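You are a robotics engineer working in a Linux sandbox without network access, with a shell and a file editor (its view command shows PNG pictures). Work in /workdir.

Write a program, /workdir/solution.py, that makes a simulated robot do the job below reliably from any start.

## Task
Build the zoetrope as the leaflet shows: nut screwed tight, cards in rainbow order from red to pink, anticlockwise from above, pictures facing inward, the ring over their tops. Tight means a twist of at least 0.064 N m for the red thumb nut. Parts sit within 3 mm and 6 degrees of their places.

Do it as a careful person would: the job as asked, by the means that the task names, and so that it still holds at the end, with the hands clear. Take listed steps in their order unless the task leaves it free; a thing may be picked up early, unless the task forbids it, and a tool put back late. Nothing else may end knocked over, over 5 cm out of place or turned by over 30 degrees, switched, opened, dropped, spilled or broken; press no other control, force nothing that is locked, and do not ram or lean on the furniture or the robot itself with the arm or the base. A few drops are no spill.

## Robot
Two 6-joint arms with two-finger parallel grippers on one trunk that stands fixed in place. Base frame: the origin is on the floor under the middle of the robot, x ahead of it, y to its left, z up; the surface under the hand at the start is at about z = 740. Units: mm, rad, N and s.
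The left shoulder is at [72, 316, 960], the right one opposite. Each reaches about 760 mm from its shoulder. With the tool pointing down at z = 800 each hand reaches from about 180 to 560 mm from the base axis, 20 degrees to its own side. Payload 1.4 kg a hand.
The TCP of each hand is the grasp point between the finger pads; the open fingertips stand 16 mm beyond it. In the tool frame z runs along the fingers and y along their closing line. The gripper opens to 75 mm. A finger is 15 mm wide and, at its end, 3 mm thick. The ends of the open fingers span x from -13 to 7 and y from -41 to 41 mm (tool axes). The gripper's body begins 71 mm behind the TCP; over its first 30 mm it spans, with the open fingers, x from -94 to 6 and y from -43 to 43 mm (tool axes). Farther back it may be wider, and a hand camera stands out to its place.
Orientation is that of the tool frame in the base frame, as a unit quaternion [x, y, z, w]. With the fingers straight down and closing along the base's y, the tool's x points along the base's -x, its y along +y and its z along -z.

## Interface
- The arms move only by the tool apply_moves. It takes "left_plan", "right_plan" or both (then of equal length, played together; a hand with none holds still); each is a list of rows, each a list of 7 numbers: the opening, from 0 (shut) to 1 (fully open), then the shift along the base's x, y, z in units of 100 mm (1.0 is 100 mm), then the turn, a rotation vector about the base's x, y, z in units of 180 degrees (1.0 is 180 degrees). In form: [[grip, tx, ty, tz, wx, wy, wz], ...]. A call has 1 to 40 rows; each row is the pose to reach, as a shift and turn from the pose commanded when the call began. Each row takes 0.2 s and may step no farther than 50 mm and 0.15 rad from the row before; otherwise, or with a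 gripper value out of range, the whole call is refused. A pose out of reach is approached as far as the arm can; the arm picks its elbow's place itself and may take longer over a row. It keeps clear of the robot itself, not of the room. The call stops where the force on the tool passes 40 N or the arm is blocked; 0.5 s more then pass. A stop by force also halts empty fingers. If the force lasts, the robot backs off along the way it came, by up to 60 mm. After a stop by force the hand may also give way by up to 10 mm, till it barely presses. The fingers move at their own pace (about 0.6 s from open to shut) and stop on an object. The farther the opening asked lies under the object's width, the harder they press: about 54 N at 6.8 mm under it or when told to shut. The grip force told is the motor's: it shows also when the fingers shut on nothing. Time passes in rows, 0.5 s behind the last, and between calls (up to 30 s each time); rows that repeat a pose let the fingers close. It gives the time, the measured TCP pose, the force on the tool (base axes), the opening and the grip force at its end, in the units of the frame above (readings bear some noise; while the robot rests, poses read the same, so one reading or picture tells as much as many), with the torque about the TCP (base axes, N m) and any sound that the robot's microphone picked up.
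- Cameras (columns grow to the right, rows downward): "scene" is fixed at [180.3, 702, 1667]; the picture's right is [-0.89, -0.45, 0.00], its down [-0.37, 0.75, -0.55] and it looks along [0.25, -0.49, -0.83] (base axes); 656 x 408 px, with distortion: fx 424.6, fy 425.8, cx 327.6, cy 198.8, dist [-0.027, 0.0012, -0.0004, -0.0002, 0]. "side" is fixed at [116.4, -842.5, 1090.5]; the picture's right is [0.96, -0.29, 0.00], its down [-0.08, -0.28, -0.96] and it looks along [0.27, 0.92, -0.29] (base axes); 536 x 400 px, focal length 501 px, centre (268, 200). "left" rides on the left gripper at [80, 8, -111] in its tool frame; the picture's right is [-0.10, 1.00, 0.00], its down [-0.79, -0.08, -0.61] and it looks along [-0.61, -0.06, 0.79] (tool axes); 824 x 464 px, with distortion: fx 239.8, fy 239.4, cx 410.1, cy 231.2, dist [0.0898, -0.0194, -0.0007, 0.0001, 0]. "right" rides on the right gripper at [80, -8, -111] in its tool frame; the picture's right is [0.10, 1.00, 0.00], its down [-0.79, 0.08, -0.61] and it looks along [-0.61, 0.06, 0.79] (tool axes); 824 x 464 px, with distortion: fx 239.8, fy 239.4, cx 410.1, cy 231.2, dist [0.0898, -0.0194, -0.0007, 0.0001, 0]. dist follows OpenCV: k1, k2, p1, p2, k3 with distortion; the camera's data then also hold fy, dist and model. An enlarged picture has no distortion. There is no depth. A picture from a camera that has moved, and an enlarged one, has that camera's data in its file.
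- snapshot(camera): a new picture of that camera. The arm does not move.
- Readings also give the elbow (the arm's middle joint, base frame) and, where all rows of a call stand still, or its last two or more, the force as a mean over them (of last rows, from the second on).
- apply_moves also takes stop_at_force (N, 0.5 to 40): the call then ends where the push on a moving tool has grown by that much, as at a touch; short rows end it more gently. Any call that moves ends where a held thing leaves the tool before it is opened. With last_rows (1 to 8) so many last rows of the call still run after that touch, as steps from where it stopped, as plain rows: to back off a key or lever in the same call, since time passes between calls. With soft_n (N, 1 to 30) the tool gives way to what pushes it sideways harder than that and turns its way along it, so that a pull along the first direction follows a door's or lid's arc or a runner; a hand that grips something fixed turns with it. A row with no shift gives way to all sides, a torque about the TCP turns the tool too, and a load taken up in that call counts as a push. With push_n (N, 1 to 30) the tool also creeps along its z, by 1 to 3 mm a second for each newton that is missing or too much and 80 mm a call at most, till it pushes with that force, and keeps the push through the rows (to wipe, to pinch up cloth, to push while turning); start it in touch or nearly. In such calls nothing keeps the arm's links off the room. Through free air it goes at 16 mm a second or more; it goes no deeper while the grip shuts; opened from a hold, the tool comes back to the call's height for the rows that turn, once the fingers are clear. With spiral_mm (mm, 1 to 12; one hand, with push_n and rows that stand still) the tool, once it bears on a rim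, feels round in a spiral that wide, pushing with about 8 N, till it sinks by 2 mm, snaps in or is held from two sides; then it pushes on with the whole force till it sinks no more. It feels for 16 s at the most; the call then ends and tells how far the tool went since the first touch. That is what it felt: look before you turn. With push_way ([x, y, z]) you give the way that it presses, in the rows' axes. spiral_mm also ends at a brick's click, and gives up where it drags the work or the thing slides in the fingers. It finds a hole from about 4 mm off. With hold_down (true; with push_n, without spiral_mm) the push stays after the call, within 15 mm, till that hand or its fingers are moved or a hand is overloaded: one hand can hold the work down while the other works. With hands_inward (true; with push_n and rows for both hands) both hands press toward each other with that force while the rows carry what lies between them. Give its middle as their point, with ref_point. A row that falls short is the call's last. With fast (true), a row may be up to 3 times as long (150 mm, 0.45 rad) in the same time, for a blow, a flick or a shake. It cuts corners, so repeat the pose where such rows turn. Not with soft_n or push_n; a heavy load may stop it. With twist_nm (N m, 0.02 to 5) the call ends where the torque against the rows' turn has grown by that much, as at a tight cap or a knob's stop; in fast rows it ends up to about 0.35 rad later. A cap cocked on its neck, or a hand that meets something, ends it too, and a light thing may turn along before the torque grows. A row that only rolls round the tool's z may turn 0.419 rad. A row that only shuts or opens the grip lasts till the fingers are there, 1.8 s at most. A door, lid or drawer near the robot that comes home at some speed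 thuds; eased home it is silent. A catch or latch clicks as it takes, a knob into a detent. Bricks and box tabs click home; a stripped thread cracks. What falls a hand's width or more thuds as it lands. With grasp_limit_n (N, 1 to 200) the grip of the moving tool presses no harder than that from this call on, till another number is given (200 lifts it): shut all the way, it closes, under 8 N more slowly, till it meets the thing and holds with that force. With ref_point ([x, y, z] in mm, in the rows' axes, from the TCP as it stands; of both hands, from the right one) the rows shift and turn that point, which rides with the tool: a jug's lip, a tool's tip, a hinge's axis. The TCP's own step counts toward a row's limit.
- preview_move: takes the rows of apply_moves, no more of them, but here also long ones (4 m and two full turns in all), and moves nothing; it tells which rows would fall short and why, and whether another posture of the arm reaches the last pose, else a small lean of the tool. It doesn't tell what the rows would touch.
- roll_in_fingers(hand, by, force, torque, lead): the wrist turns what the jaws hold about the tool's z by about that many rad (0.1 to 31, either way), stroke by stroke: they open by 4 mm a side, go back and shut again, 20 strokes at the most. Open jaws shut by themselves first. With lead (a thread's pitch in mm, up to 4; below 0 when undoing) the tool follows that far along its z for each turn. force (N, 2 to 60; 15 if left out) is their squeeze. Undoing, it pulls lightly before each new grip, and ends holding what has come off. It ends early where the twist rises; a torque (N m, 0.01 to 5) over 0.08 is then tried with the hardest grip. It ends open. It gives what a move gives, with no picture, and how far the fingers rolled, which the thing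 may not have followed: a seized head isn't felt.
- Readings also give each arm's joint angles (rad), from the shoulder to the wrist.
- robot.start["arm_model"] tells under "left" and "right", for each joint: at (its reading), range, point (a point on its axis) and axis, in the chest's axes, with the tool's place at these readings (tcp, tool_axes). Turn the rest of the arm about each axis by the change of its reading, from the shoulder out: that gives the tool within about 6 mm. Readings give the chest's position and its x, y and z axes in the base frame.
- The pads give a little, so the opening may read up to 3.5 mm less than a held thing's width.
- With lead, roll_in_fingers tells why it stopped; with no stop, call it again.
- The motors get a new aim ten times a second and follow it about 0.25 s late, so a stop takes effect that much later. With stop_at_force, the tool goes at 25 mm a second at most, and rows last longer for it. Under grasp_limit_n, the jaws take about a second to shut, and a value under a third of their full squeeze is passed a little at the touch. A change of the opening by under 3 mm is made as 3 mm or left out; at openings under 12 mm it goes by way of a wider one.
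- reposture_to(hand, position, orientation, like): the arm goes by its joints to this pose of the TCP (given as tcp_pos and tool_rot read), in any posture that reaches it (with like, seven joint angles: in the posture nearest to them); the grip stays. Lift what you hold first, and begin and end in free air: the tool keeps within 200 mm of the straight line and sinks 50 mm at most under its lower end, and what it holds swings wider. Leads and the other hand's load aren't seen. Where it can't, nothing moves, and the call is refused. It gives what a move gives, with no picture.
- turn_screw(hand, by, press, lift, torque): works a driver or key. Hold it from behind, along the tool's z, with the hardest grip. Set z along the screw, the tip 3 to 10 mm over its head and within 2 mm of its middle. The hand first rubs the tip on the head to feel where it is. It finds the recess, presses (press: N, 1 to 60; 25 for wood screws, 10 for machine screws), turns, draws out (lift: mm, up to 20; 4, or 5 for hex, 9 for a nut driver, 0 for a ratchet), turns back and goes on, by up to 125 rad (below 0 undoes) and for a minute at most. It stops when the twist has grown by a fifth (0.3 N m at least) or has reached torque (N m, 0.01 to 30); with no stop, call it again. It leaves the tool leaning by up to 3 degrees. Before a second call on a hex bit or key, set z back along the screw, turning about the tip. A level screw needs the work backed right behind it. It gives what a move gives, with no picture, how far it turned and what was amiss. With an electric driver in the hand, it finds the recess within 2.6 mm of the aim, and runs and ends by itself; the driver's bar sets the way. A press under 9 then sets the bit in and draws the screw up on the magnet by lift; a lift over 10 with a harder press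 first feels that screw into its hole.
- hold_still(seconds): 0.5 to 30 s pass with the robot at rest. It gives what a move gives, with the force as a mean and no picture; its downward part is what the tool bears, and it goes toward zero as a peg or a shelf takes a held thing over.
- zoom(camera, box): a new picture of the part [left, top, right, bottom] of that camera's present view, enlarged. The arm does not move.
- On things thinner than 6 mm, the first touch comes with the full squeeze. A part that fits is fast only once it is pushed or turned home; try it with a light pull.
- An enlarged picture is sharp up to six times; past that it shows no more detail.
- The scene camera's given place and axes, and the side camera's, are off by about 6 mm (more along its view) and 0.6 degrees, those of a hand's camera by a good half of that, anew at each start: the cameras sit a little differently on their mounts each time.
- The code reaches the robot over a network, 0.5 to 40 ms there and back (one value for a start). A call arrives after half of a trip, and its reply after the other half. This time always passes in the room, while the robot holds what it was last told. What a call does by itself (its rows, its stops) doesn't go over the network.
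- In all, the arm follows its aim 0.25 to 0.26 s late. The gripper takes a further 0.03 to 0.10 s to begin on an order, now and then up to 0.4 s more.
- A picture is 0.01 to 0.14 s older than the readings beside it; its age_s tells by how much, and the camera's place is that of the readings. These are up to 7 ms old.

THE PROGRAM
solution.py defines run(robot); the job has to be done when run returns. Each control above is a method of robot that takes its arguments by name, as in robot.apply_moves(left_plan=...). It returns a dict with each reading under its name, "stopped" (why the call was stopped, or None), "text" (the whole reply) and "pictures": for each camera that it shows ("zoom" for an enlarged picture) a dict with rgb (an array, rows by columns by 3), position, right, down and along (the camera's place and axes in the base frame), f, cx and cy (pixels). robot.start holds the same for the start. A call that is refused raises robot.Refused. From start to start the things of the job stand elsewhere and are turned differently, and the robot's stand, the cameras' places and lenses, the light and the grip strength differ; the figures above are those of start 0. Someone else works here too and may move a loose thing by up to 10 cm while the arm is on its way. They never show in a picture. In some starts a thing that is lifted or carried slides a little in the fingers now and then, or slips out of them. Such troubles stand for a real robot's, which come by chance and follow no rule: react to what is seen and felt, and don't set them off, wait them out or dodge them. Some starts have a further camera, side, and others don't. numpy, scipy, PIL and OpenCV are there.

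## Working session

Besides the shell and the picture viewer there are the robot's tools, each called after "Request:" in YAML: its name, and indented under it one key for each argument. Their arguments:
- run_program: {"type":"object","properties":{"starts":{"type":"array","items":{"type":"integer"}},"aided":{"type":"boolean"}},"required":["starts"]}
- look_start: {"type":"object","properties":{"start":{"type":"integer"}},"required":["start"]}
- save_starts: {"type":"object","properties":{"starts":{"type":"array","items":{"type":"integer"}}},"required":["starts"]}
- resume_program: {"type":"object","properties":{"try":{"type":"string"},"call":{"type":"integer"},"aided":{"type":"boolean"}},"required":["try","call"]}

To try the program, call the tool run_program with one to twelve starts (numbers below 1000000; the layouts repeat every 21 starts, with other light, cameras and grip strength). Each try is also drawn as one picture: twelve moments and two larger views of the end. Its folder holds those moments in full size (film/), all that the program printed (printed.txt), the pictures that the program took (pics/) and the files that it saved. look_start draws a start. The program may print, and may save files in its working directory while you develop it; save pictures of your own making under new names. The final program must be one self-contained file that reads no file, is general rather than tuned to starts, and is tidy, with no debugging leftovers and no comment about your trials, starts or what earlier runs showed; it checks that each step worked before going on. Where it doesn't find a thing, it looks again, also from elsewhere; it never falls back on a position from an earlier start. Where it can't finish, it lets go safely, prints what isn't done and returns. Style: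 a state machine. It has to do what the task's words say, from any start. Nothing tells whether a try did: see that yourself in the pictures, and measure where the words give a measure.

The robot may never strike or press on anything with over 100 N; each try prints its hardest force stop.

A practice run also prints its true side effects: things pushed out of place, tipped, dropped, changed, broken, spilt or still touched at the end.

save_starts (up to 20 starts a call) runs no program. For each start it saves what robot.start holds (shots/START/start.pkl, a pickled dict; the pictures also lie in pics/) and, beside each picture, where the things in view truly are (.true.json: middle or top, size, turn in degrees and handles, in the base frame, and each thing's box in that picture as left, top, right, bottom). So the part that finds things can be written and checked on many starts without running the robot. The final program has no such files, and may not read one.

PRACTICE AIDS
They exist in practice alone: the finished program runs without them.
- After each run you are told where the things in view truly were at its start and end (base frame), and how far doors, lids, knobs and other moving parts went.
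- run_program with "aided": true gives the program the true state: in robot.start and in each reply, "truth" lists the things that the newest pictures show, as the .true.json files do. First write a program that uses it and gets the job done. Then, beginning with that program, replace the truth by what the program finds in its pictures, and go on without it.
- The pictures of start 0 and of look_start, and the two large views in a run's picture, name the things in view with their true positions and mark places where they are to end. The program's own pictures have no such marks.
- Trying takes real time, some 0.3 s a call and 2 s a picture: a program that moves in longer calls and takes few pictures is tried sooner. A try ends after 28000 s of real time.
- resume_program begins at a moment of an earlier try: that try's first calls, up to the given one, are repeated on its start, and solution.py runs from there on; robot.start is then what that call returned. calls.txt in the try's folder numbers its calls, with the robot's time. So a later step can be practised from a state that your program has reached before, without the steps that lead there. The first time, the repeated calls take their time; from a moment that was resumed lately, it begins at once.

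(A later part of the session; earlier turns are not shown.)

```bash
cd /workdir && cat src/50_bench.py src/55_hands.py
```

```text
# ---------------------------------------------------------------- moving and looking among the things

# Views of the survey: bearing from the arm's base toward its own side, radius, height, tilt, roll.
SURVEY = {
    "left": [(28, 360, 1000, 5, 0), (12, 450, 930, 0, -90), (0, 450, 950, 10, 0), (0, 330, 1000, 0, 0),
             (-30, 400, 925, 0, 85), (-28, 450, 950, 10, 20), (-38, 330, 990, 0, 0), (-48, 430, 930, 0, -40),
             (-22, 440, 925, 0, -80)],
    "right": [(5, 330, 1000, 0, 0), (-5, 440, 925, 0, 85), (-12, 450, 950, 10, 0), (-32, 330, 990, 0, 0),
              (-42, 470, 950, 15, -10), (-48, 430, 930, 0, -40), (-22, 440, 925, 0, -80)],
}
WELL_SEEN = 0.5


def level(pose, z=None):
    """The upright pose nearest to another."""
    return upright(*pose[:2, 3], pose[2, 3] if z is None else z, heading(pose[:3, 0]))


def outlines_of(thing):
    return card_outlines(card_change(thing.colour)) if thing.colour else thing.kind.outlines


class Bench:
    """The things on the table, ways for the hands among them, and looks at them."""

    def __init__(self, arms):
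        self.arms, self.things = arms, []

    def named(self, name):
        return [thing for thing in self.things if thing.name == name]

    def nearest_arms(self, point):
        return sorted(self.arms, key=lambda arm: arm.distance(point))

    def obstacles(self, skip=()):
        skip = [*skip, *(arm.load for arm in self.arms)]
        return np.vstack([np.zeros((1, 3))] + [thing.surface for thing in self.things if thing not in skip])

    # -- ways

    @staticmethod
    def gap(solids, pose, obstacles):
        """Least distance of solids that ride on a pose from the obstacles."""
        near = carry(inverse(pose), obstacles[np.linalg.norm(obstacles - pose[:3, 3], axis=1) < 280])
        return min(solid.distance(near).min(initial=100.0) for solid in solids)

    @staticmethod
    def headroom(solids, pose):
        return min(carry(pose, solid.corners)[:, 2].min() for solid in solids) - TABLE

    def travel(self, arm, goal, grip=None):
        """Takes the hand and its load to a pose by the lowest way that is clear."""
        end = arm.solve(goal)
        if end is None:
            raise Trouble(f"the {arm.name} arm cannot reach its next pose")
        self.park(self.arms[1 - self.arms.index(arm)])
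        solids, obstacles = list(hand_solids(round(max(arm.opening, grip or 0)))), self.obstacles()
        if arm.load:
            solids += [Hull(carry(arm.hold, solid.corners)) for solid in arm.load.kind.solids]

        def room(pose):
            return min(self.gap(solids, pose, obstacles), self.headroom(solids, pose) - 12)

        ends = [(pose[:3, 3], room(pose) - 2) for pose in (arm.aimed, goal)]

        def slack(stations):
            poses = [arm.tool(joints) for joints in arm.through(stations, 14)]
            return min((room(pose) - min(18, *(gap + 0.15 * apart(pose[:3, 3], at) for at, gap in ends))
                        for pose in poses), default=0)

        ways = []
        for lift in (0, 25, 50, 80, 110, 140, 180, 220, 260):
            stations = [arm.above(joints, min(arm.aimed[2, 3], goal[2, 3]) + lift) for joints in (arm.aim, end)] + [end]
            ways.append((slack(stations), stations))
            if ways[-1][0] >= 0:
                break
        least, stations = max(ways, key=lambda way: way[0])
        if least < -8:
            raise Trouble(f"the {arm.name} hand has no clear way")
        arm.parked, arm.way_out = False, None
        arm.play(arm.through(stations) or [arm.aim], grip)

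    def park(self, arm):
        if not arm.parked:
            goal = arm.drawn_in(arm.polar(arm.side * 45 * DEG, 300, 990))
            arm.play(arm.through([arm.above(arm.aim, 990), goal]) or [arm.aim])
            arm.parked, arm.way_out = True, None

    def view(self, arm, bearing, radius, z, tilt=0.0, roll=0.0):
        """A picture from high up."""
        self.travel(arm, arm.tool(arm.drawn_in(arm.polar(bearing, radius, z, tilt, roll))), FULL_OPENING)
        return arm.snapshot()

    # -- the survey

    def survey(self, aside):
        """Calibrates the arms and finds all things, with the views turned by an angle."""
        pictures = []
        for arm in self.arms:
            for bearing, radius, z, tilt, roll in SURVEY[arm.name]:
                pictures.append(self.view(arm, arm.side * bearing * DEG + aside, radius, z, tilt * DEG,
                                          arm.side * roll * DEG))
                if len(pictures) % 3 == 1 and not arm.camera_shift.any():
                    calibrate_fingers(arm, arm.close_up(carry(arm.pose, box_corners((-20, 8), (-62, 62), (-45, 28)))))
        for picture in pictures:
            picture.locate()
        self.things = calibrate(self.arms, pictures)
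        missing = [name for name, count in {**ROUND_PARTS, "rack": 2}.items() if len(self.named(name)) < count]
        if missing:
            raise Trouble("not found: " + ", ".join(missing))
        for rack in self.named("rack"):
            arm = self.nearest_arms(rack.place)[0]
            pictures.append(self.view(arm, arm.bearing(rack.place) + aside, arm.distance(rack.place) - 70, 930, 12 * DEG))
            for along in RACK_SLOTS:
                self.things.append(Thing("card", np.eye(4)))
                self.things[-1].join(rack, frame((along, 0, RACK_FLOOR)))
        name_cards(self.named("card"), pictures, self.things)

    # -- looks

    def close_up(self, arm, thing, border=14.0):
        """An enlarged picture of a thing, without what the others hide."""
        if arm.load:
            arm.load.pose = arm.pose @ arm.hold
        middle = thing.surface.mean(0)
        spokes = thing.surface - middle
        spokes *= 1 + border / np.linalg.norm(spokes, axis=1, keepdims=True)
        return arm.close_up(middle + spokes).screened_by(self.things, thing)

    def look(self, arm, thing):
        """Corrects the pose of a thing, and of all that it stands with. Tells whether it was there."""
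        picture = self.close_up(arm, thing)
        fit = self.fit(picture, thing, thing.pose)
        if fit.share > WELL_SEEN:
            thing.move_to(fit.pose)
        return fit.share > WELL_SEEN

    def fit(self, picture, thing, guess, reach=8.0):
        spread = (reach, reach, 2.0, 0.005, 0.005, 0.03 if thing.name == "rack" else 1e-4)
        fit = Fit(picture, level(guess), thing.kind.outlines, spread, reach)
        if thing.name == "turntable" and len(thing.group) > 1 and fit.share > 0.3:
            return self.fit_slots(picture, thing, fit)
        return fit

    def fit_slots(self, picture, turntable, rim):
        """Refines the fit of the mounted turntable on its empty slots."""
        cards = [thing for thing in turntable.group if thing.name == "card"]
        empty = [index for index in range(8) if all(apart(carry(turntable.pose @ slot_pose(index), UP), card.place) > 20
                                                    for card in cards)]
        if not empty:
            return rim
        middles = np.vstack([carry(slot_pose(index), np.outer(np.linspace(-22, 22, 12), (1, 0, 0))) for index in empty])

        def brightness(yaw):
            colours, shown = picture.colours(carry(rim.pose @ upright(0, 0, 0, yaw), middles))
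            return colours[shown].mean() if shown.sum() > 2 else np.inf

        yaw = min(np.arange(-4, 4.1, 0.5) * DEG if cards else np.arange(-22, 23) * DEG, key=brightness)
        slots = Fit(picture, rim.pose @ upright(0, 0, 0, yaw), slot_outlines(empty), (1.5, 1.5, 1.5, 0.008, 0.008, 0.03), 2)
        return slots if slots.share > WELL_SEEN else rim

    def look_at_card(self, arm, card, spread):
        """Corrects the pose of a standing card alone. Tells whether it was there."""
        fit = Fit(self.close_up(arm, card), card.pose, outlines_of(card), spread, 5, pivot=7 * UP)
        if fit.share > WELL_SEEN:
            card.pose = fit.pose
        return fit.share > WELL_SEEN

    def look_at_load(self, arm):
        """Measures how the load sits in the fingers."""
        thing = arm.load
        if thing.colour:
            spread, reach, pivot = (3, 0.4, 1.0, 0.01, 0.02, 0.01), 3, 75 * UP
        else:
            spread, reach, pivot = (2.5, 2.5, 2.0, 0.02, 0.02, 1e-4), 4, thing.kind.floor * UP
        picture = self.close_up(arm, thing, 10.0)
        fit = Fit(picture, picture.tool @ arm.hold, outlines_of(thing), spread, reach, 0.005, pivot=pivot)
        if fit.share < WELL_SEEN:
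            raise Trouble(f"the {thing.label} does not sit well in the fingers")
        arm.hold = inverse(picture.tool) @ fit.pose

    def find_again(self, thing):
        """Looks for a thing that is not where it was, from ever other places."""
        for bearing, short, z in ((0, 90, 960), (14, 140, 980), (-14, 140, 980), (0, 0, 960), (35, 90, 980),
                                  (-35, 90, 980)):
            for arm in [arm for arm in self.nearest_arms(thing.place) if not arm.load][:1]:
                radius = np.clip(arm.distance(thing.place) - short, 230, 500)
                picture = self.view(arm, arm.bearing(thing.place) + bearing * DEG, radius, z, 12 * DEG)
                if self.find_in(picture, thing):
                    return
        raise Trouble(f"the {thing.label} is not to be seen")

    def find_in(self, picture, thing):
        """Seeks a thing in a wide picture. Tells whether it was found."""
        height = thing.place[2] if thing.name == "turntable" and len(thing.group) > 1 else TABLE
        chart = Chart(picture.screened_by([]), height - TABLE)
        if thing.name == "rack":
            guesses = [upright(*rack.place, heading(thing.pose[:3, 0]) + wrap(
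                heading(rack.pose[:3, 0]) - heading(thing.pose[:3, 0]), math.pi))
                for rack in find_racks([chart], self.named("stand")[0])]
        else:
            guesses = [upright(*place[:2], height, heading(thing.pose[:3, 0])) for place, _ in chart.find(thing.kind, 0.2)]
        twins = [other for other in self.named(thing.name) if other is not thing]
        before = thing.pose
        for guess in sorted(guesses, key=lambda pose: apart(pose[:3, 3], thing.place)):
            if all(apart(guess[:3, 3], twin.place) > 20 for twin in twins):
                thing.move_to(guess)
                fit = self.fit(picture.screened_by(self.things, thing), thing, guess, 10.0)
                if fit.share > WELL_SEEN:
                    thing.move_to(level(fit.pose))
                    return True
        thing.move_to(before)
        return False
# ---------------------------------------------------------------- taking, setting down and dragging

ALL_TILTS = (0, 10, 20, 30, 38, 44)
SWIVELS = (0, 20, -20, 40, -40, 60, -60, 80, -80, 100, -100)
# Where the fingertips press to drag a thing: how far from its middle toward the arm, and how high.
DRAG_SPOTS = {"rack": (12, 18), "turntable": (50, 18), "ring": (69, 16), "stand": (54, 15.5), "collar": (-1, 12),
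              "nut": (-1, 14)}
DRAG_PRESS, DRAG_PULL = 6.0, 3.0


def pinch(point, facing, tilt):
    """The tool pose whose pads close on an upright line, with the fingertips down at a point of it."""
    rotation = tool_axes(facing, tilt)
    middle = rotation @ (PAD_X, 0, TIP - 6)
    lowest = (box_corners((-7.1, 5.5), (0,), (TIP,)) @ rotation.T)[:, 2].min()
    return frame(point - np.array([middle[0], middle[1], lowest]), rotation)


def grasps(arm, thing, pose, tilts):
    """Tool poses that take a thing standing at a pose, the plainest first."""
    point, bearing = carry(pose, thing.kind.floor * UP), arm.bearing(pose[:3, 3])
    if thing.name == "card":
        return [pinch(point, heading(pose[:3, 0]) + back, tilt * DEG) for tilt in tilts for back in (0, math.pi)]
    options = sorted(itertools.product(tilts, SWIVELS), key=lambda option: option[0] + abs(option[1]) / 5)
    if thing.name == "ring":
        return [pinch(carry(upright(*point, bearing + swivel * DEG), (0, side * 69, 0)), bearing + swivel * DEG, tilt * DEG)
                for tilt, swivel in options for side in (-1, 1)]
    return [pinch(point, bearing + swivel * DEG, tilt * DEG) for tilt, swivel in options]


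def backed(tool, thing):
    """A grasp drawn back along the fingers until they are well over the thing."""
    return tool @ frame(-max(28.0, thing.kind.height - thing.kind.floor + 16) / -tool[2, 2] * UP)


def span(thing):
    """The opening with which the fingers go round a thing."""
    return thing.kind.width + 18


class Hands(Bench):
    """What the hands do with the things."""

    # -- choosing

    def workable(self, arm, poses, opening, obstacles):
        """Whether the hand reaches these poses with some reach to spare, and is clear of everything."""
        solids, joints = hand_solids(round(opening)), None
        for pose in poses:
            outward = (pose[:3, 3] - arm.base) * (1, 1, 0) / arm.distance(pose[:3, 3])
            joints = arm.solve(shifted(pose, 7 * outward), joints)
            if joints is None or abs(joints[5]) > arm.limits[5, 1] - 5 * DEG:
                return False
        return all(self.headroom(solids, pose) > 2 and self.gap(solids, pose, obstacles) > 5 for pose in poses)

    def holds(self, arm, thing, pose, tilts, obstacles):
        """The workable ways to hold a thing that stands at a pose, as its pose in the tool."""
        if arm.distance(pose[:3, 3]) < 680 + thing.kind.inner:
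            for tool in grasps(arm, thing, pose, tilts):
                if self.workable(arm, (tool, raised(tool, 25), backed(tool, thing)), span(thing), obstacles):
                    yield inverse(tool) @ pose

    def setting(self, arm, thing, hold, place, lift, obstacles):
        """A pose at a place in which the arm can set down a round thing from a height, or None."""
        facing = heading(-inverse(hold)[:3, 0])
        for swivel in SWIVELS:
            pose = upright(*place, arm.bearing(place) + swivel * DEG - facing)
            tool = pose @ inverse(hold)
            if self.workable(arm, (raised(tool, lift), tool), span(thing), obstacles):
                return pose
        return None

    def transfer(self, thing, start, place, lift, tilts, around_start, around_place, arms=None):
        """An arm and a hold that take a round thing from a pose to a place, or None."""
        for arm in arms or self.nearest_arms(start[:3, 3]):
            failed = []
            for hold in self.holds(arm, thing, start, tilts, around_start):
                alike = np.r_[hold[:3, 2], hold[1, 3] / 100]
                if all(np.linalg.norm(alike - other) > 0.05 for other in failed):
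                    if self.setting(arm, thing, hold, place, lift, around_place) is not None:
                        return arm, hold
                    failed.append(alike)
        return None

    def free(self, thing, pose, obstacles, margin):
        """Whether a thing at a pose keeps a margin from the obstacles."""
        if thing.name == "rack":
            return self.gap([block(*RACK_SIZE[:2], 95)], pose, obstacles) > margin
        return np.linalg.norm(obstacles[:, :2] - pose[:2, 3], axis=1).min() > thing.kind.outer + margin

    # -- doing

    def close_on(self, arm, thing, hold, squeeze=200):
        """Goes to a thing, looks at it and shuts the fingers on it."""
        self.travel(arm, backed(thing.pose @ inverse(hold), thing), span(thing) + 8)
        if thing.colour:
            there = self.look_at_card(arm, thing, (4, 4, 1.2, 0.04, 0.008, 0.025))
        else:
            there = self.look(arm, thing)
        if not there:
            self.find_again(next(t for t in thing.group if t.name in ("rack", "turntable")) if thing.colour else thing)
            raise Trouble(f"the {thing.label} was not where it had been")
        tool = level(thing.pose) @ inverse(hold)
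        tool[:3, 3] = (thing.pose @ inverse(hold))[:3, 3]
        arm.way_out, arm.grip = backed(tool, thing), span(thing)
        arm.steer(arm.way_out)
        arm.steer(tool)
        if arm.held_up > 6:
            raise Trouble(f"the fingers came down on something at the {thing.label}")
        arm.settle(tool)
        arm.set_grip(0, grasp_limit_n=squeeze)
        self.check_width(arm, thing)

    @staticmethod
    def check_width(arm, thing):
        if not max(1.2, thing.kind.width - 5) < arm.opening < thing.kind.width + 3:
            raise Trouble(f"the {thing.label} is not between the fingers")

    def pick(self, arm, thing, hold):
        self.close_on(arm, thing, hold)
        thing.leave()
        arm.load, arm.hold = thing, inverse(arm.pose) @ thing.pose
        if thing.colour:
            top = carry(arm.hold, 75 * UP) * (1, 0, 1)
            arm.hold = frame(top, hold[:3, :3]) @ frame(-75 * UP)
        else:
            arm.hold[1, 3] = hold[1, 3]
        arm.way_out = raised(arm.aimed, 25)
        arm.move(arm.way_out, 6.0)
        self.check_width(arm, thing)
        self.look_at_load(arm)

    @staticmethod
    def release(arm):
        """Opens the fingers and draws them back."""
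        thing, arm.load = arm.load, None
        thing.pose = level(arm.pose @ arm.hold)
        arm.way_out = backed(arm.pose, thing)
        arm.set_grip(span(thing) - 4)
        arm.move(arm.way_out)

    def put(self, arm, place):
        """Sets the load down on the table."""
        thing = arm.load
        pose = self.setting(arm, thing, arm.hold, place, 20, self.obstacles())
        if pose is None:
            raise Trouble(f"the {thing.label} cannot be set down")
        self.travel(arm, raised(pose, 20) @ inverse(arm.hold))
        self.look_at_load(arm)
        arm.way_out = arm.aimed
        arm.steer(raised(pose, -2) @ inverse(arm.hold), 5.0)
        self.release(arm)
        thing.pose = level(thing.pose, TABLE)
        if not self.look(arm, thing):
            self.find_again(thing)

    def drag_way(self, thing, pose, shift, obstacles):
        """An arm and the tool's pose, in the thing's frame, for dragging it from a pose, or None."""
        arm = self.nearest_arms(pose[:3, 3])[0]
        facing = arm.bearing(pose[:3, 3])
        if thing.name == "rack":
            facing += wrap(heading(pose[:3, 1]) - facing, math.pi)
        inset, height = DRAG_SPOTS[thing.name]
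        spot = carry(upright(*pose[:3, 3], facing), (-inset, 0, height))
        shares = np.linspace(0, 1, 2 + int(np.linalg.norm(shift) / 20))
        if all(self.free(thing, shifted(pose, share * shift), obstacles, 8) for share in shares[1:]):
            for tilt, roll in itertools.product((22, 30, 38, 46, 54, 60), (90, -90)):
                rotation = tool_axes(facing, tilt * DEG, roll * DEG)
                tool = frame(spot - rotation @ (PAD_X, 0, TIP) + 2.8 * math.sin(tilt * DEG) * UP, rotation)
                poses = [shifted(tool, share * shift) for share in shares]
                if self.workable(arm, poses + [raised(poses[0], 22), raised(poses[-1], 22)], 8, obstacles):
                    return arm, inverse(pose) @ tool
        return None

    def drag(self, thing, shift):
        """Slides a thing over the table under the shut fingertips."""
        way = self.drag_way(thing, level(thing.pose), shift, self.obstacles(thing.group))
        if way is None:
            raise Trouble(f"the {thing.label} cannot be dragged")
        arm, touch = way
        self.travel(arm, raised(thing.pose @ touch, 22), 0)
        if not self.look(arm, thing):
            self.find_again(thing)
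            raise Trouble(f"the {thing.label} was not where it had been")
        tool, arm.way_out = thing.pose @ touch, arm.aimed
        arm.steer(raised(tool, 3))
        arm.settle(raised(tool, 1.5), 1.5)
        count = math.ceil(np.linalg.norm(shift) / 5)
        path = arm.following(shifted(tool, share * shift) for share in np.linspace(0, 1, count + 1))
        force, ramp = DRAG_PULL * shift / np.linalg.norm(shift) - DRAG_PRESS * UP, np.linspace(0.25, 1, 4)
        arm.way_out = raised(shifted(tool, shift), 22)
        arm.play([arm.pressing(path[0], share * force) for share in ramp] + [arm.pressing(j, force) for j in path]
                 + [arm.pressing(path[-1], share * force) for share in ramp[::-1]] + path[-1:])
        arm.move(arm.way_out)
        thing.move_to(shifted(thing.pose, shift))
        if not self.look(arm, thing):
            self.find_again(thing)
```

```bash
cd /workdir && sed -n 1,300p src/60_job.py
```

```text
# ---------------------------------------------------------------- the job

# Heights over the table at which the parts come to rest on the spindle, and tilts of the tool for mounting them.
LOWER_COLLAR_SEAT, TURNTABLE_SEAT, UPPER_COLLAR_SEAT, NUT_SEAT = 40.0, 52.0, 92.0, 104.5
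MOUNTING_TILTS = {"collar": (0, 10, 20, 30), "turntable": (20,), "nut": (0,), "ring": (0, 10, 20, 30)}
CARD_TILTS = (0, 12, 24)
CARD_TOP = TURNTABLE_SEAT + DISC_TOP - SLOT_DEPTH + CARD_SIZE[2]
CARD_ORDER = ("blue", "teal", "green", "yellow", "purple", "pink", "red", "orange")
STROKE = 104 * DEG
# Level offsets of further tries at a fit.
SEARCH = [(0, 0), (0, 0), (1.2, 0), (-1.2, 0), (0, 1.2), (0, -1.2), (2.2, 0), (-2.2, 0)]
TRIES_PER_STATE = 6


class Job:
    """The state machine. Each state does one step, checks it and names the next state."""

    def __init__(self, robot):
        self.hands = Hands([Arm(robot, "left"), Arm(robot, "right")])
        self.state, self.troubles = "survey", 0
        self.site, self.first_slot, self.homes = None, None, []

    def run(self):
        while self.state != "done":
            try:
                self.step()
            except Trouble as trouble:
                print(f"{self.state}: {trouble}")
                self.troubles += 1
                if self.troubles >= TRIES_PER_STATE:
                    return self.give_up()
        print("The zoetrope is built.")

    def step(self):
        if self.troubles:
            self.recover()
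        self.state, self.troubles = getattr(self, self.state)(), 0

    def recover(self):
        """Brings the hands out of touch, and looks for what they have lost."""
        lost = []
        for arm in self.hands.arms:
            if arm.load and arm.opening < max(1.2, arm.load.kind.width - 5):
                arm.load.pose = level(arm.pose @ arm.hold, TABLE)
                lost, arm.load = lost + [arm.load], None
            if arm.way_out is not None:
                if not arm.load:
                    arm.set_grip(max(arm.grip, arm.opening + 12))
                way_out, arm.way_out = arm.way_out, None
                arm.move(way_out, 8.0)
        for thing in lost:
            self.hands.find_again(thing)

    def give_up(self):
        print(f"Not done: the step '{self.state}' and those after it.")
        for arm in self.hands.arms:
            try:
                self.recover()
                self.hands.park(arm)
            except Trouble as trouble:
                print(f"The {arm.name} hand is not clear: {trouble}")

    # -- the things

    def part(self, name):
        return self.hands.named(name)[0]

    @property
    def stack(self):
        return self.part("stand").group

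    @property
    def anchor(self):
        """The part of the stack that is best seen."""
        return self.part("turntable" if self.part("turntable") in self.stack else "stand")

    def axis(self, height):
        """The point of the spindle at a height over the table."""
        return carry(self.part("stand").pose, height * UP)

    def loose(self, name):
        """The parts of a kind that are still to be mounted: one in hand first, then the nearest."""
        held = [arm.load for arm in self.hands.arms]
        return sorted((thing for thing in self.hands.named(name) if thing not in self.stack),
                      key=lambda thing: (thing not in held, apart(thing.place, self.axis(0))))

    def holder(self, thing):
        return next((arm for arm in self.hands.arms if arm.load is thing), None)

    def look_at_stack(self, arm):
        if not self.hands.look(arm, self.anchor):
            if not self.hands.find_in(arm.snapshot(), self.anchor):
                self.hands.find_again(self.anchor)
            raise Trouble("the stand was not where it had been")

    # -- making room and bringing things within reach

    def choose_site(self):
        """A place for the stand that both arms reach and that few things are near."""
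        left, right = self.hands.arms
        racks = np.vstack([rack.surface for rack in self.hands.named("rack")])
        parts = [thing for thing in self.hands.things if thing.name in MOUNTING_TILTS]

        def cost(place):
            room = np.linalg.norm(racks[:, :2] - place[:2], axis=1).min()
            gaps = [apart(place, thing.place) - thing.kind.outer for thing in parts]
            return (10 * max(0, left.distance(place) - 425) + 10 * max(0, right.distance(place) - 500)
                    + 10 * max(0, 105 - room) + max(0, 150 - room) + sum(60 * (gap < 80) + 25 * (gap < 120) for gap in gaps)
                    + 0.2 * left.distance(place))

        return min(box_corners(range(375, 460, 5), range(-20, 160, 5), (TABLE,)), key=cost)

    def outlook(self, thing):
        """Obstacles round a part at the time when it is mounted, and those apart from the stack."""
        stand, beside = self.part("stand"), self.hands.obstacles([thing, *self.stack])
        middle = self.site if apart(stand.place, self.site) > 40 and len(self.stack) == 1 else stand.place
        shapes = [stand.kind.surface]
        if thing.name != "turntable" and not (len(self.stack) == 1 and thing is self.loose("collar")[0]):
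            shapes.append(KINDS["turntable"].surface + TURNTABLE_SEAT * UP)
        if thing.name == "ring":
            shapes.append(lathe((72, 70), (72, CARD_TOP)))
        return np.vstack([beside, np.vstack(shapes) + middle]), beside, middle

    def mounting(self, thing, pose):
        """An arm and a hold that mount a part which lies at a pose, or None."""
        around, beside, middle = self.outlook(thing)
        if not self.hands.free(thing, pose, around, 10):
            return None
        seat, lift = (CARD_TOP - 10, 28) if thing.name == "ring" else (UPPER_COLLAR_SEAT, 36)
        arms = self.hands.nearest_arms(pose[:3, 3])
        if thing.name == "nut":
            arms = [arm for arm in arms if arm.distance(middle) < 440]
        return arms and self.hands.transfer(thing, pose, middle + seat * UP, lift, MOUNTING_TILTS[thing.name], around,
                                            beside, arms) or None

    def prepare(self, thing):
        """Brings a part to where it can be taken for mounting. Returns the arm and the hold for that."""
        for _ in range(4):
            way = self.mounting(thing, level(thing.pose))
            if way:
                return way
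            self.bring(thing)
        raise Trouble(f"the {thing.label} cannot be made ready")

    def bring(self, thing):
        """Carries a part to a better place, or drags it nearer if no hand can take it."""
        hands, around = self.hands, self.hands.obstacles([thing])
        if not self.within_grasp(thing, level(thing.pose), around):
            return self.draw_near(thing, around)
        outlook = self.outlook(thing)[0]
        spots = [place for place in box_corners(range(280, 600, 15), range(-420, 320, 15), (TABLE,))
                 if place[0] - thing.kind.outer > 315 and hands.free(thing, frame(place), outlook, 30)
                 and hands.free(thing, frame(place), around, 25) and apart(place, thing.place) > 15]
        for place in sorted(spots, key=lambda place: apart(place, thing.place)):
            outward = (place - hands.nearest_arms(place)[0].base) * (0.04, 0.04, 0)
            if self.mounting(thing, frame(place + outward)) and self.mounting(thing, frame(place)):
                way = hands.transfer(thing, level(thing.pose), place, 20, ALL_TILTS, around, around)
                if way:
                    hands.pick(way[0], thing, way[1])
                    return hands.put(way[0], place)
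        raise Trouble(f"there is no better place for the {thing.label}")

    def within_grasp(self, thing, pose, around):
        return any(any(True for _ in self.hands.holds(arm, thing, pose, ALL_TILTS, around)) for arm in self.hands.arms)

    def draw_near(self, thing, around):
        """Drags a part by the shortest way to where a hand can take it."""
        pose = level(thing.pose)
        homeward = self.hands.nearest_arms(thing.place)[0].bearing(thing.place) + math.pi
        for length, aside in itertools.product(range(30, 150, 20), (0, 30, -30, 60, -60, 100, -100, 140, -140, 180)):
            shift = turn((0, 0, homeward + aside * DEG)) @ (length, 0, 0)
            if self.within_grasp(thing, shifted(pose, 0.6 * shift), around) and self.hands.drag_way(thing, pose, shift, around):
                return self.hands.drag(thing, shift)
        raise Trouble(f"the {thing.label} is out of reach")

    def fetch(self, thing):
        """Gets a part into a hand for mounting, and returns that arm."""
        if not self.holder(thing):
            arm, hold = self.prepare(thing)
            self.hands.pick(arm, thing, hold)
        return self.holder(thing)

    def set_aside(self, keep=None):
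        """Sets down whatever a hand holds but `keep`, at the nearest free place."""
        for arm in self.hands.arms:
            if arm.load and arm.load is not keep:
                thing, around = arm.load, self.hands.obstacles()
                spots = box_corners(range(280, 600, 15), range(-420, 320, 15), (TABLE,))
                for place in sorted(spots, key=lambda place: apart(place, arm.pose[:3, 3])):
                    if (place[0] - thing.kind.outer > 315 and self.hands.free(thing, frame(place), around, 25)
                            and self.hands.setting(arm, thing, arm.hold, place, 20, around) is not None):
                        self.hands.put(arm, place)
                        break

    # -- states up to the nut

    def survey(self):
        self.hands.survey((0, 7, -7, 4, -4, 10)[self.troubles] * DEG)
        self.homes = [(rack, rack.place.copy()) for rack in self.hands.named("rack")]
        return "place_stand"

    def place_stand(self):
        hands, stand = self.hands, self.part("stand")
        self.set_aside(stand)
        if not self.holder(stand):
            self.site = self.choose_site()
            for thing in [thing for thing in hands.things if thing.name in MOUNTING_TILTS]:
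                if apart(thing.place, self.site) < thing.kind.outer + stand.kind.outer + 16:
                    self.bring(thing)
            around = hands.obstacles([stand])
            if not self.within_grasp(stand, level(stand.pose), around):
                self.draw_near(stand, around)
            way = hands.transfer(stand, level(stand.pose), self.site, 20, ALL_TILTS, around, around)
            if not way:
                raise Trouble("no hand can carry the stand")
            hands.pick(way[0], stand, way[1])
        hands.put(self.holder(stand), self.site)
        if apart(stand.place, self.site) > 15:
            raise Trouble("the stand is not at its site")
        return "mount_lower_collar"

    def mount_lower_collar(self):
        self.slide_on(self.loose("collar")[0], LOWER_COLLAR_SEAT)
        return "make_room"

    def make_room(self):
        """Parts that the turntable would overhang are moved before it goes on."""
        self.set_aside()
        for name in ("collar", "nut", "ring"):
            self.prepare(self.loose(name)[0])
        return "mount_turntable"

    def mount_turntable(self):
        self.slide_on(self.part("turntable"), TURNTABLE_SEAT)
        return "mount_upper_collar"

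    def mount_upper_collar(self):
        self.slide_on(self.loose("collar")[0], UPPER_COLLAR_SEAT)
        return "start_nut"

    def hover(self, arm, yaw, height, offset=(0, 0)):
        """Centres the load over the spindle at a height, by looks at both."""
        for _ in range(4):
            self.hands.look_at_load(arm)
            self.look_at_stack(arm)
            pose = upright(*(self.axis(height) + (*offset, 0)), yaw)
            miss = difference(arm.pose @ arm.hold, pose)
            if math.hypot(*miss[:2]) < 0.5 and abs(miss[2]) < 2:
                break
            arm.settle(pose @ inverse(arm.hold), 0.5)

    def slide_on(self, thing, seat):
        """Puts a collar or the turntable on the spindle and lets it down to its seat."""
        hands = self.hands
        self.set_aside(thing)
        arm = self.fetch(thing)
        pose = hands.setting(arm, thing, arm.hold, self.axis(seat), SPINDLE_TIP + 13 - seat, hands.obstacles(self.stack))
        if pose is None:
            self.set_aside()
            raise Trouble(f"the {thing.label} does not reach the spindle as it is held")
        hands.travel(arm, raised(pose, SPINDLE_TIP + 13 - seat) @ inverse(arm.hold))
        for offset in SEARCH:
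            self.hover(arm, heading(pose[:3, 0]), SPINDLE_TIP + 5, offset)
            arm.way_out = raised(arm.aimed, 5)
            if self.let_down(arm, seat + 3):
                break
            arm.move(arm.way_out, 6.0)
        else:
            raise Trouble(f"the {thing.label} does not go onto the spindle")
        hands.release(arm)
        thing.join(self.part("stand"), frame(seat * UP))
        if not self.is_seated(arm, thing):
            raise Trouble(f"the {thing.label} is not on its seat")

    def let_down(self, arm, height):
        """Lowers the load along the spindle in growing steps. Tells whether nothing held it up."""
        free = arm.held_up
        for step in (12, 6, 12, 25, 25, 25):
            rest = (arm.pose @ arm.hold)[2, 3] - self.axis(height)[2]
            if rest > 1.5:
                arm.move_by(-min(step, rest) * UP, 4.0 if step < 20 else 8.0)
            if arm.held_up - free > 4.5:
                return rest - min(step, rest) + arm.held_up - free < 5
        return True

    def is_seated(self, arm, thing):
        """Whether a part on the spindle is seen at the height where it belongs."""
        self.look_at_stack(arm)
        if thing is self.anchor:
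            return abs(self.axis(0)[2] - TABLE) < 5
        fit = Fit(self.hands.close_up(arm, thing), thing.pose, thing.kind.outlines, (0.5, 0.5, 5, 0.002, 0.002, 1e-4), 4)
        return fit.share > 0.35 and abs(fit.step[2]) < 4

    # -- the nut

    def nut_height(self, arm):
        """Height of the nut on the spindle over the table."""
        nut, stand = self.part("nut"), self.part("stand")
        self.look_at_stack(arm)
        fit = Fit(self.hands.close_up(arm, nut), nut.pose, nut_outlines, (0.3, 0.3, 6, 0.002, 0.002, 1e-4), 5, 0.006)
```

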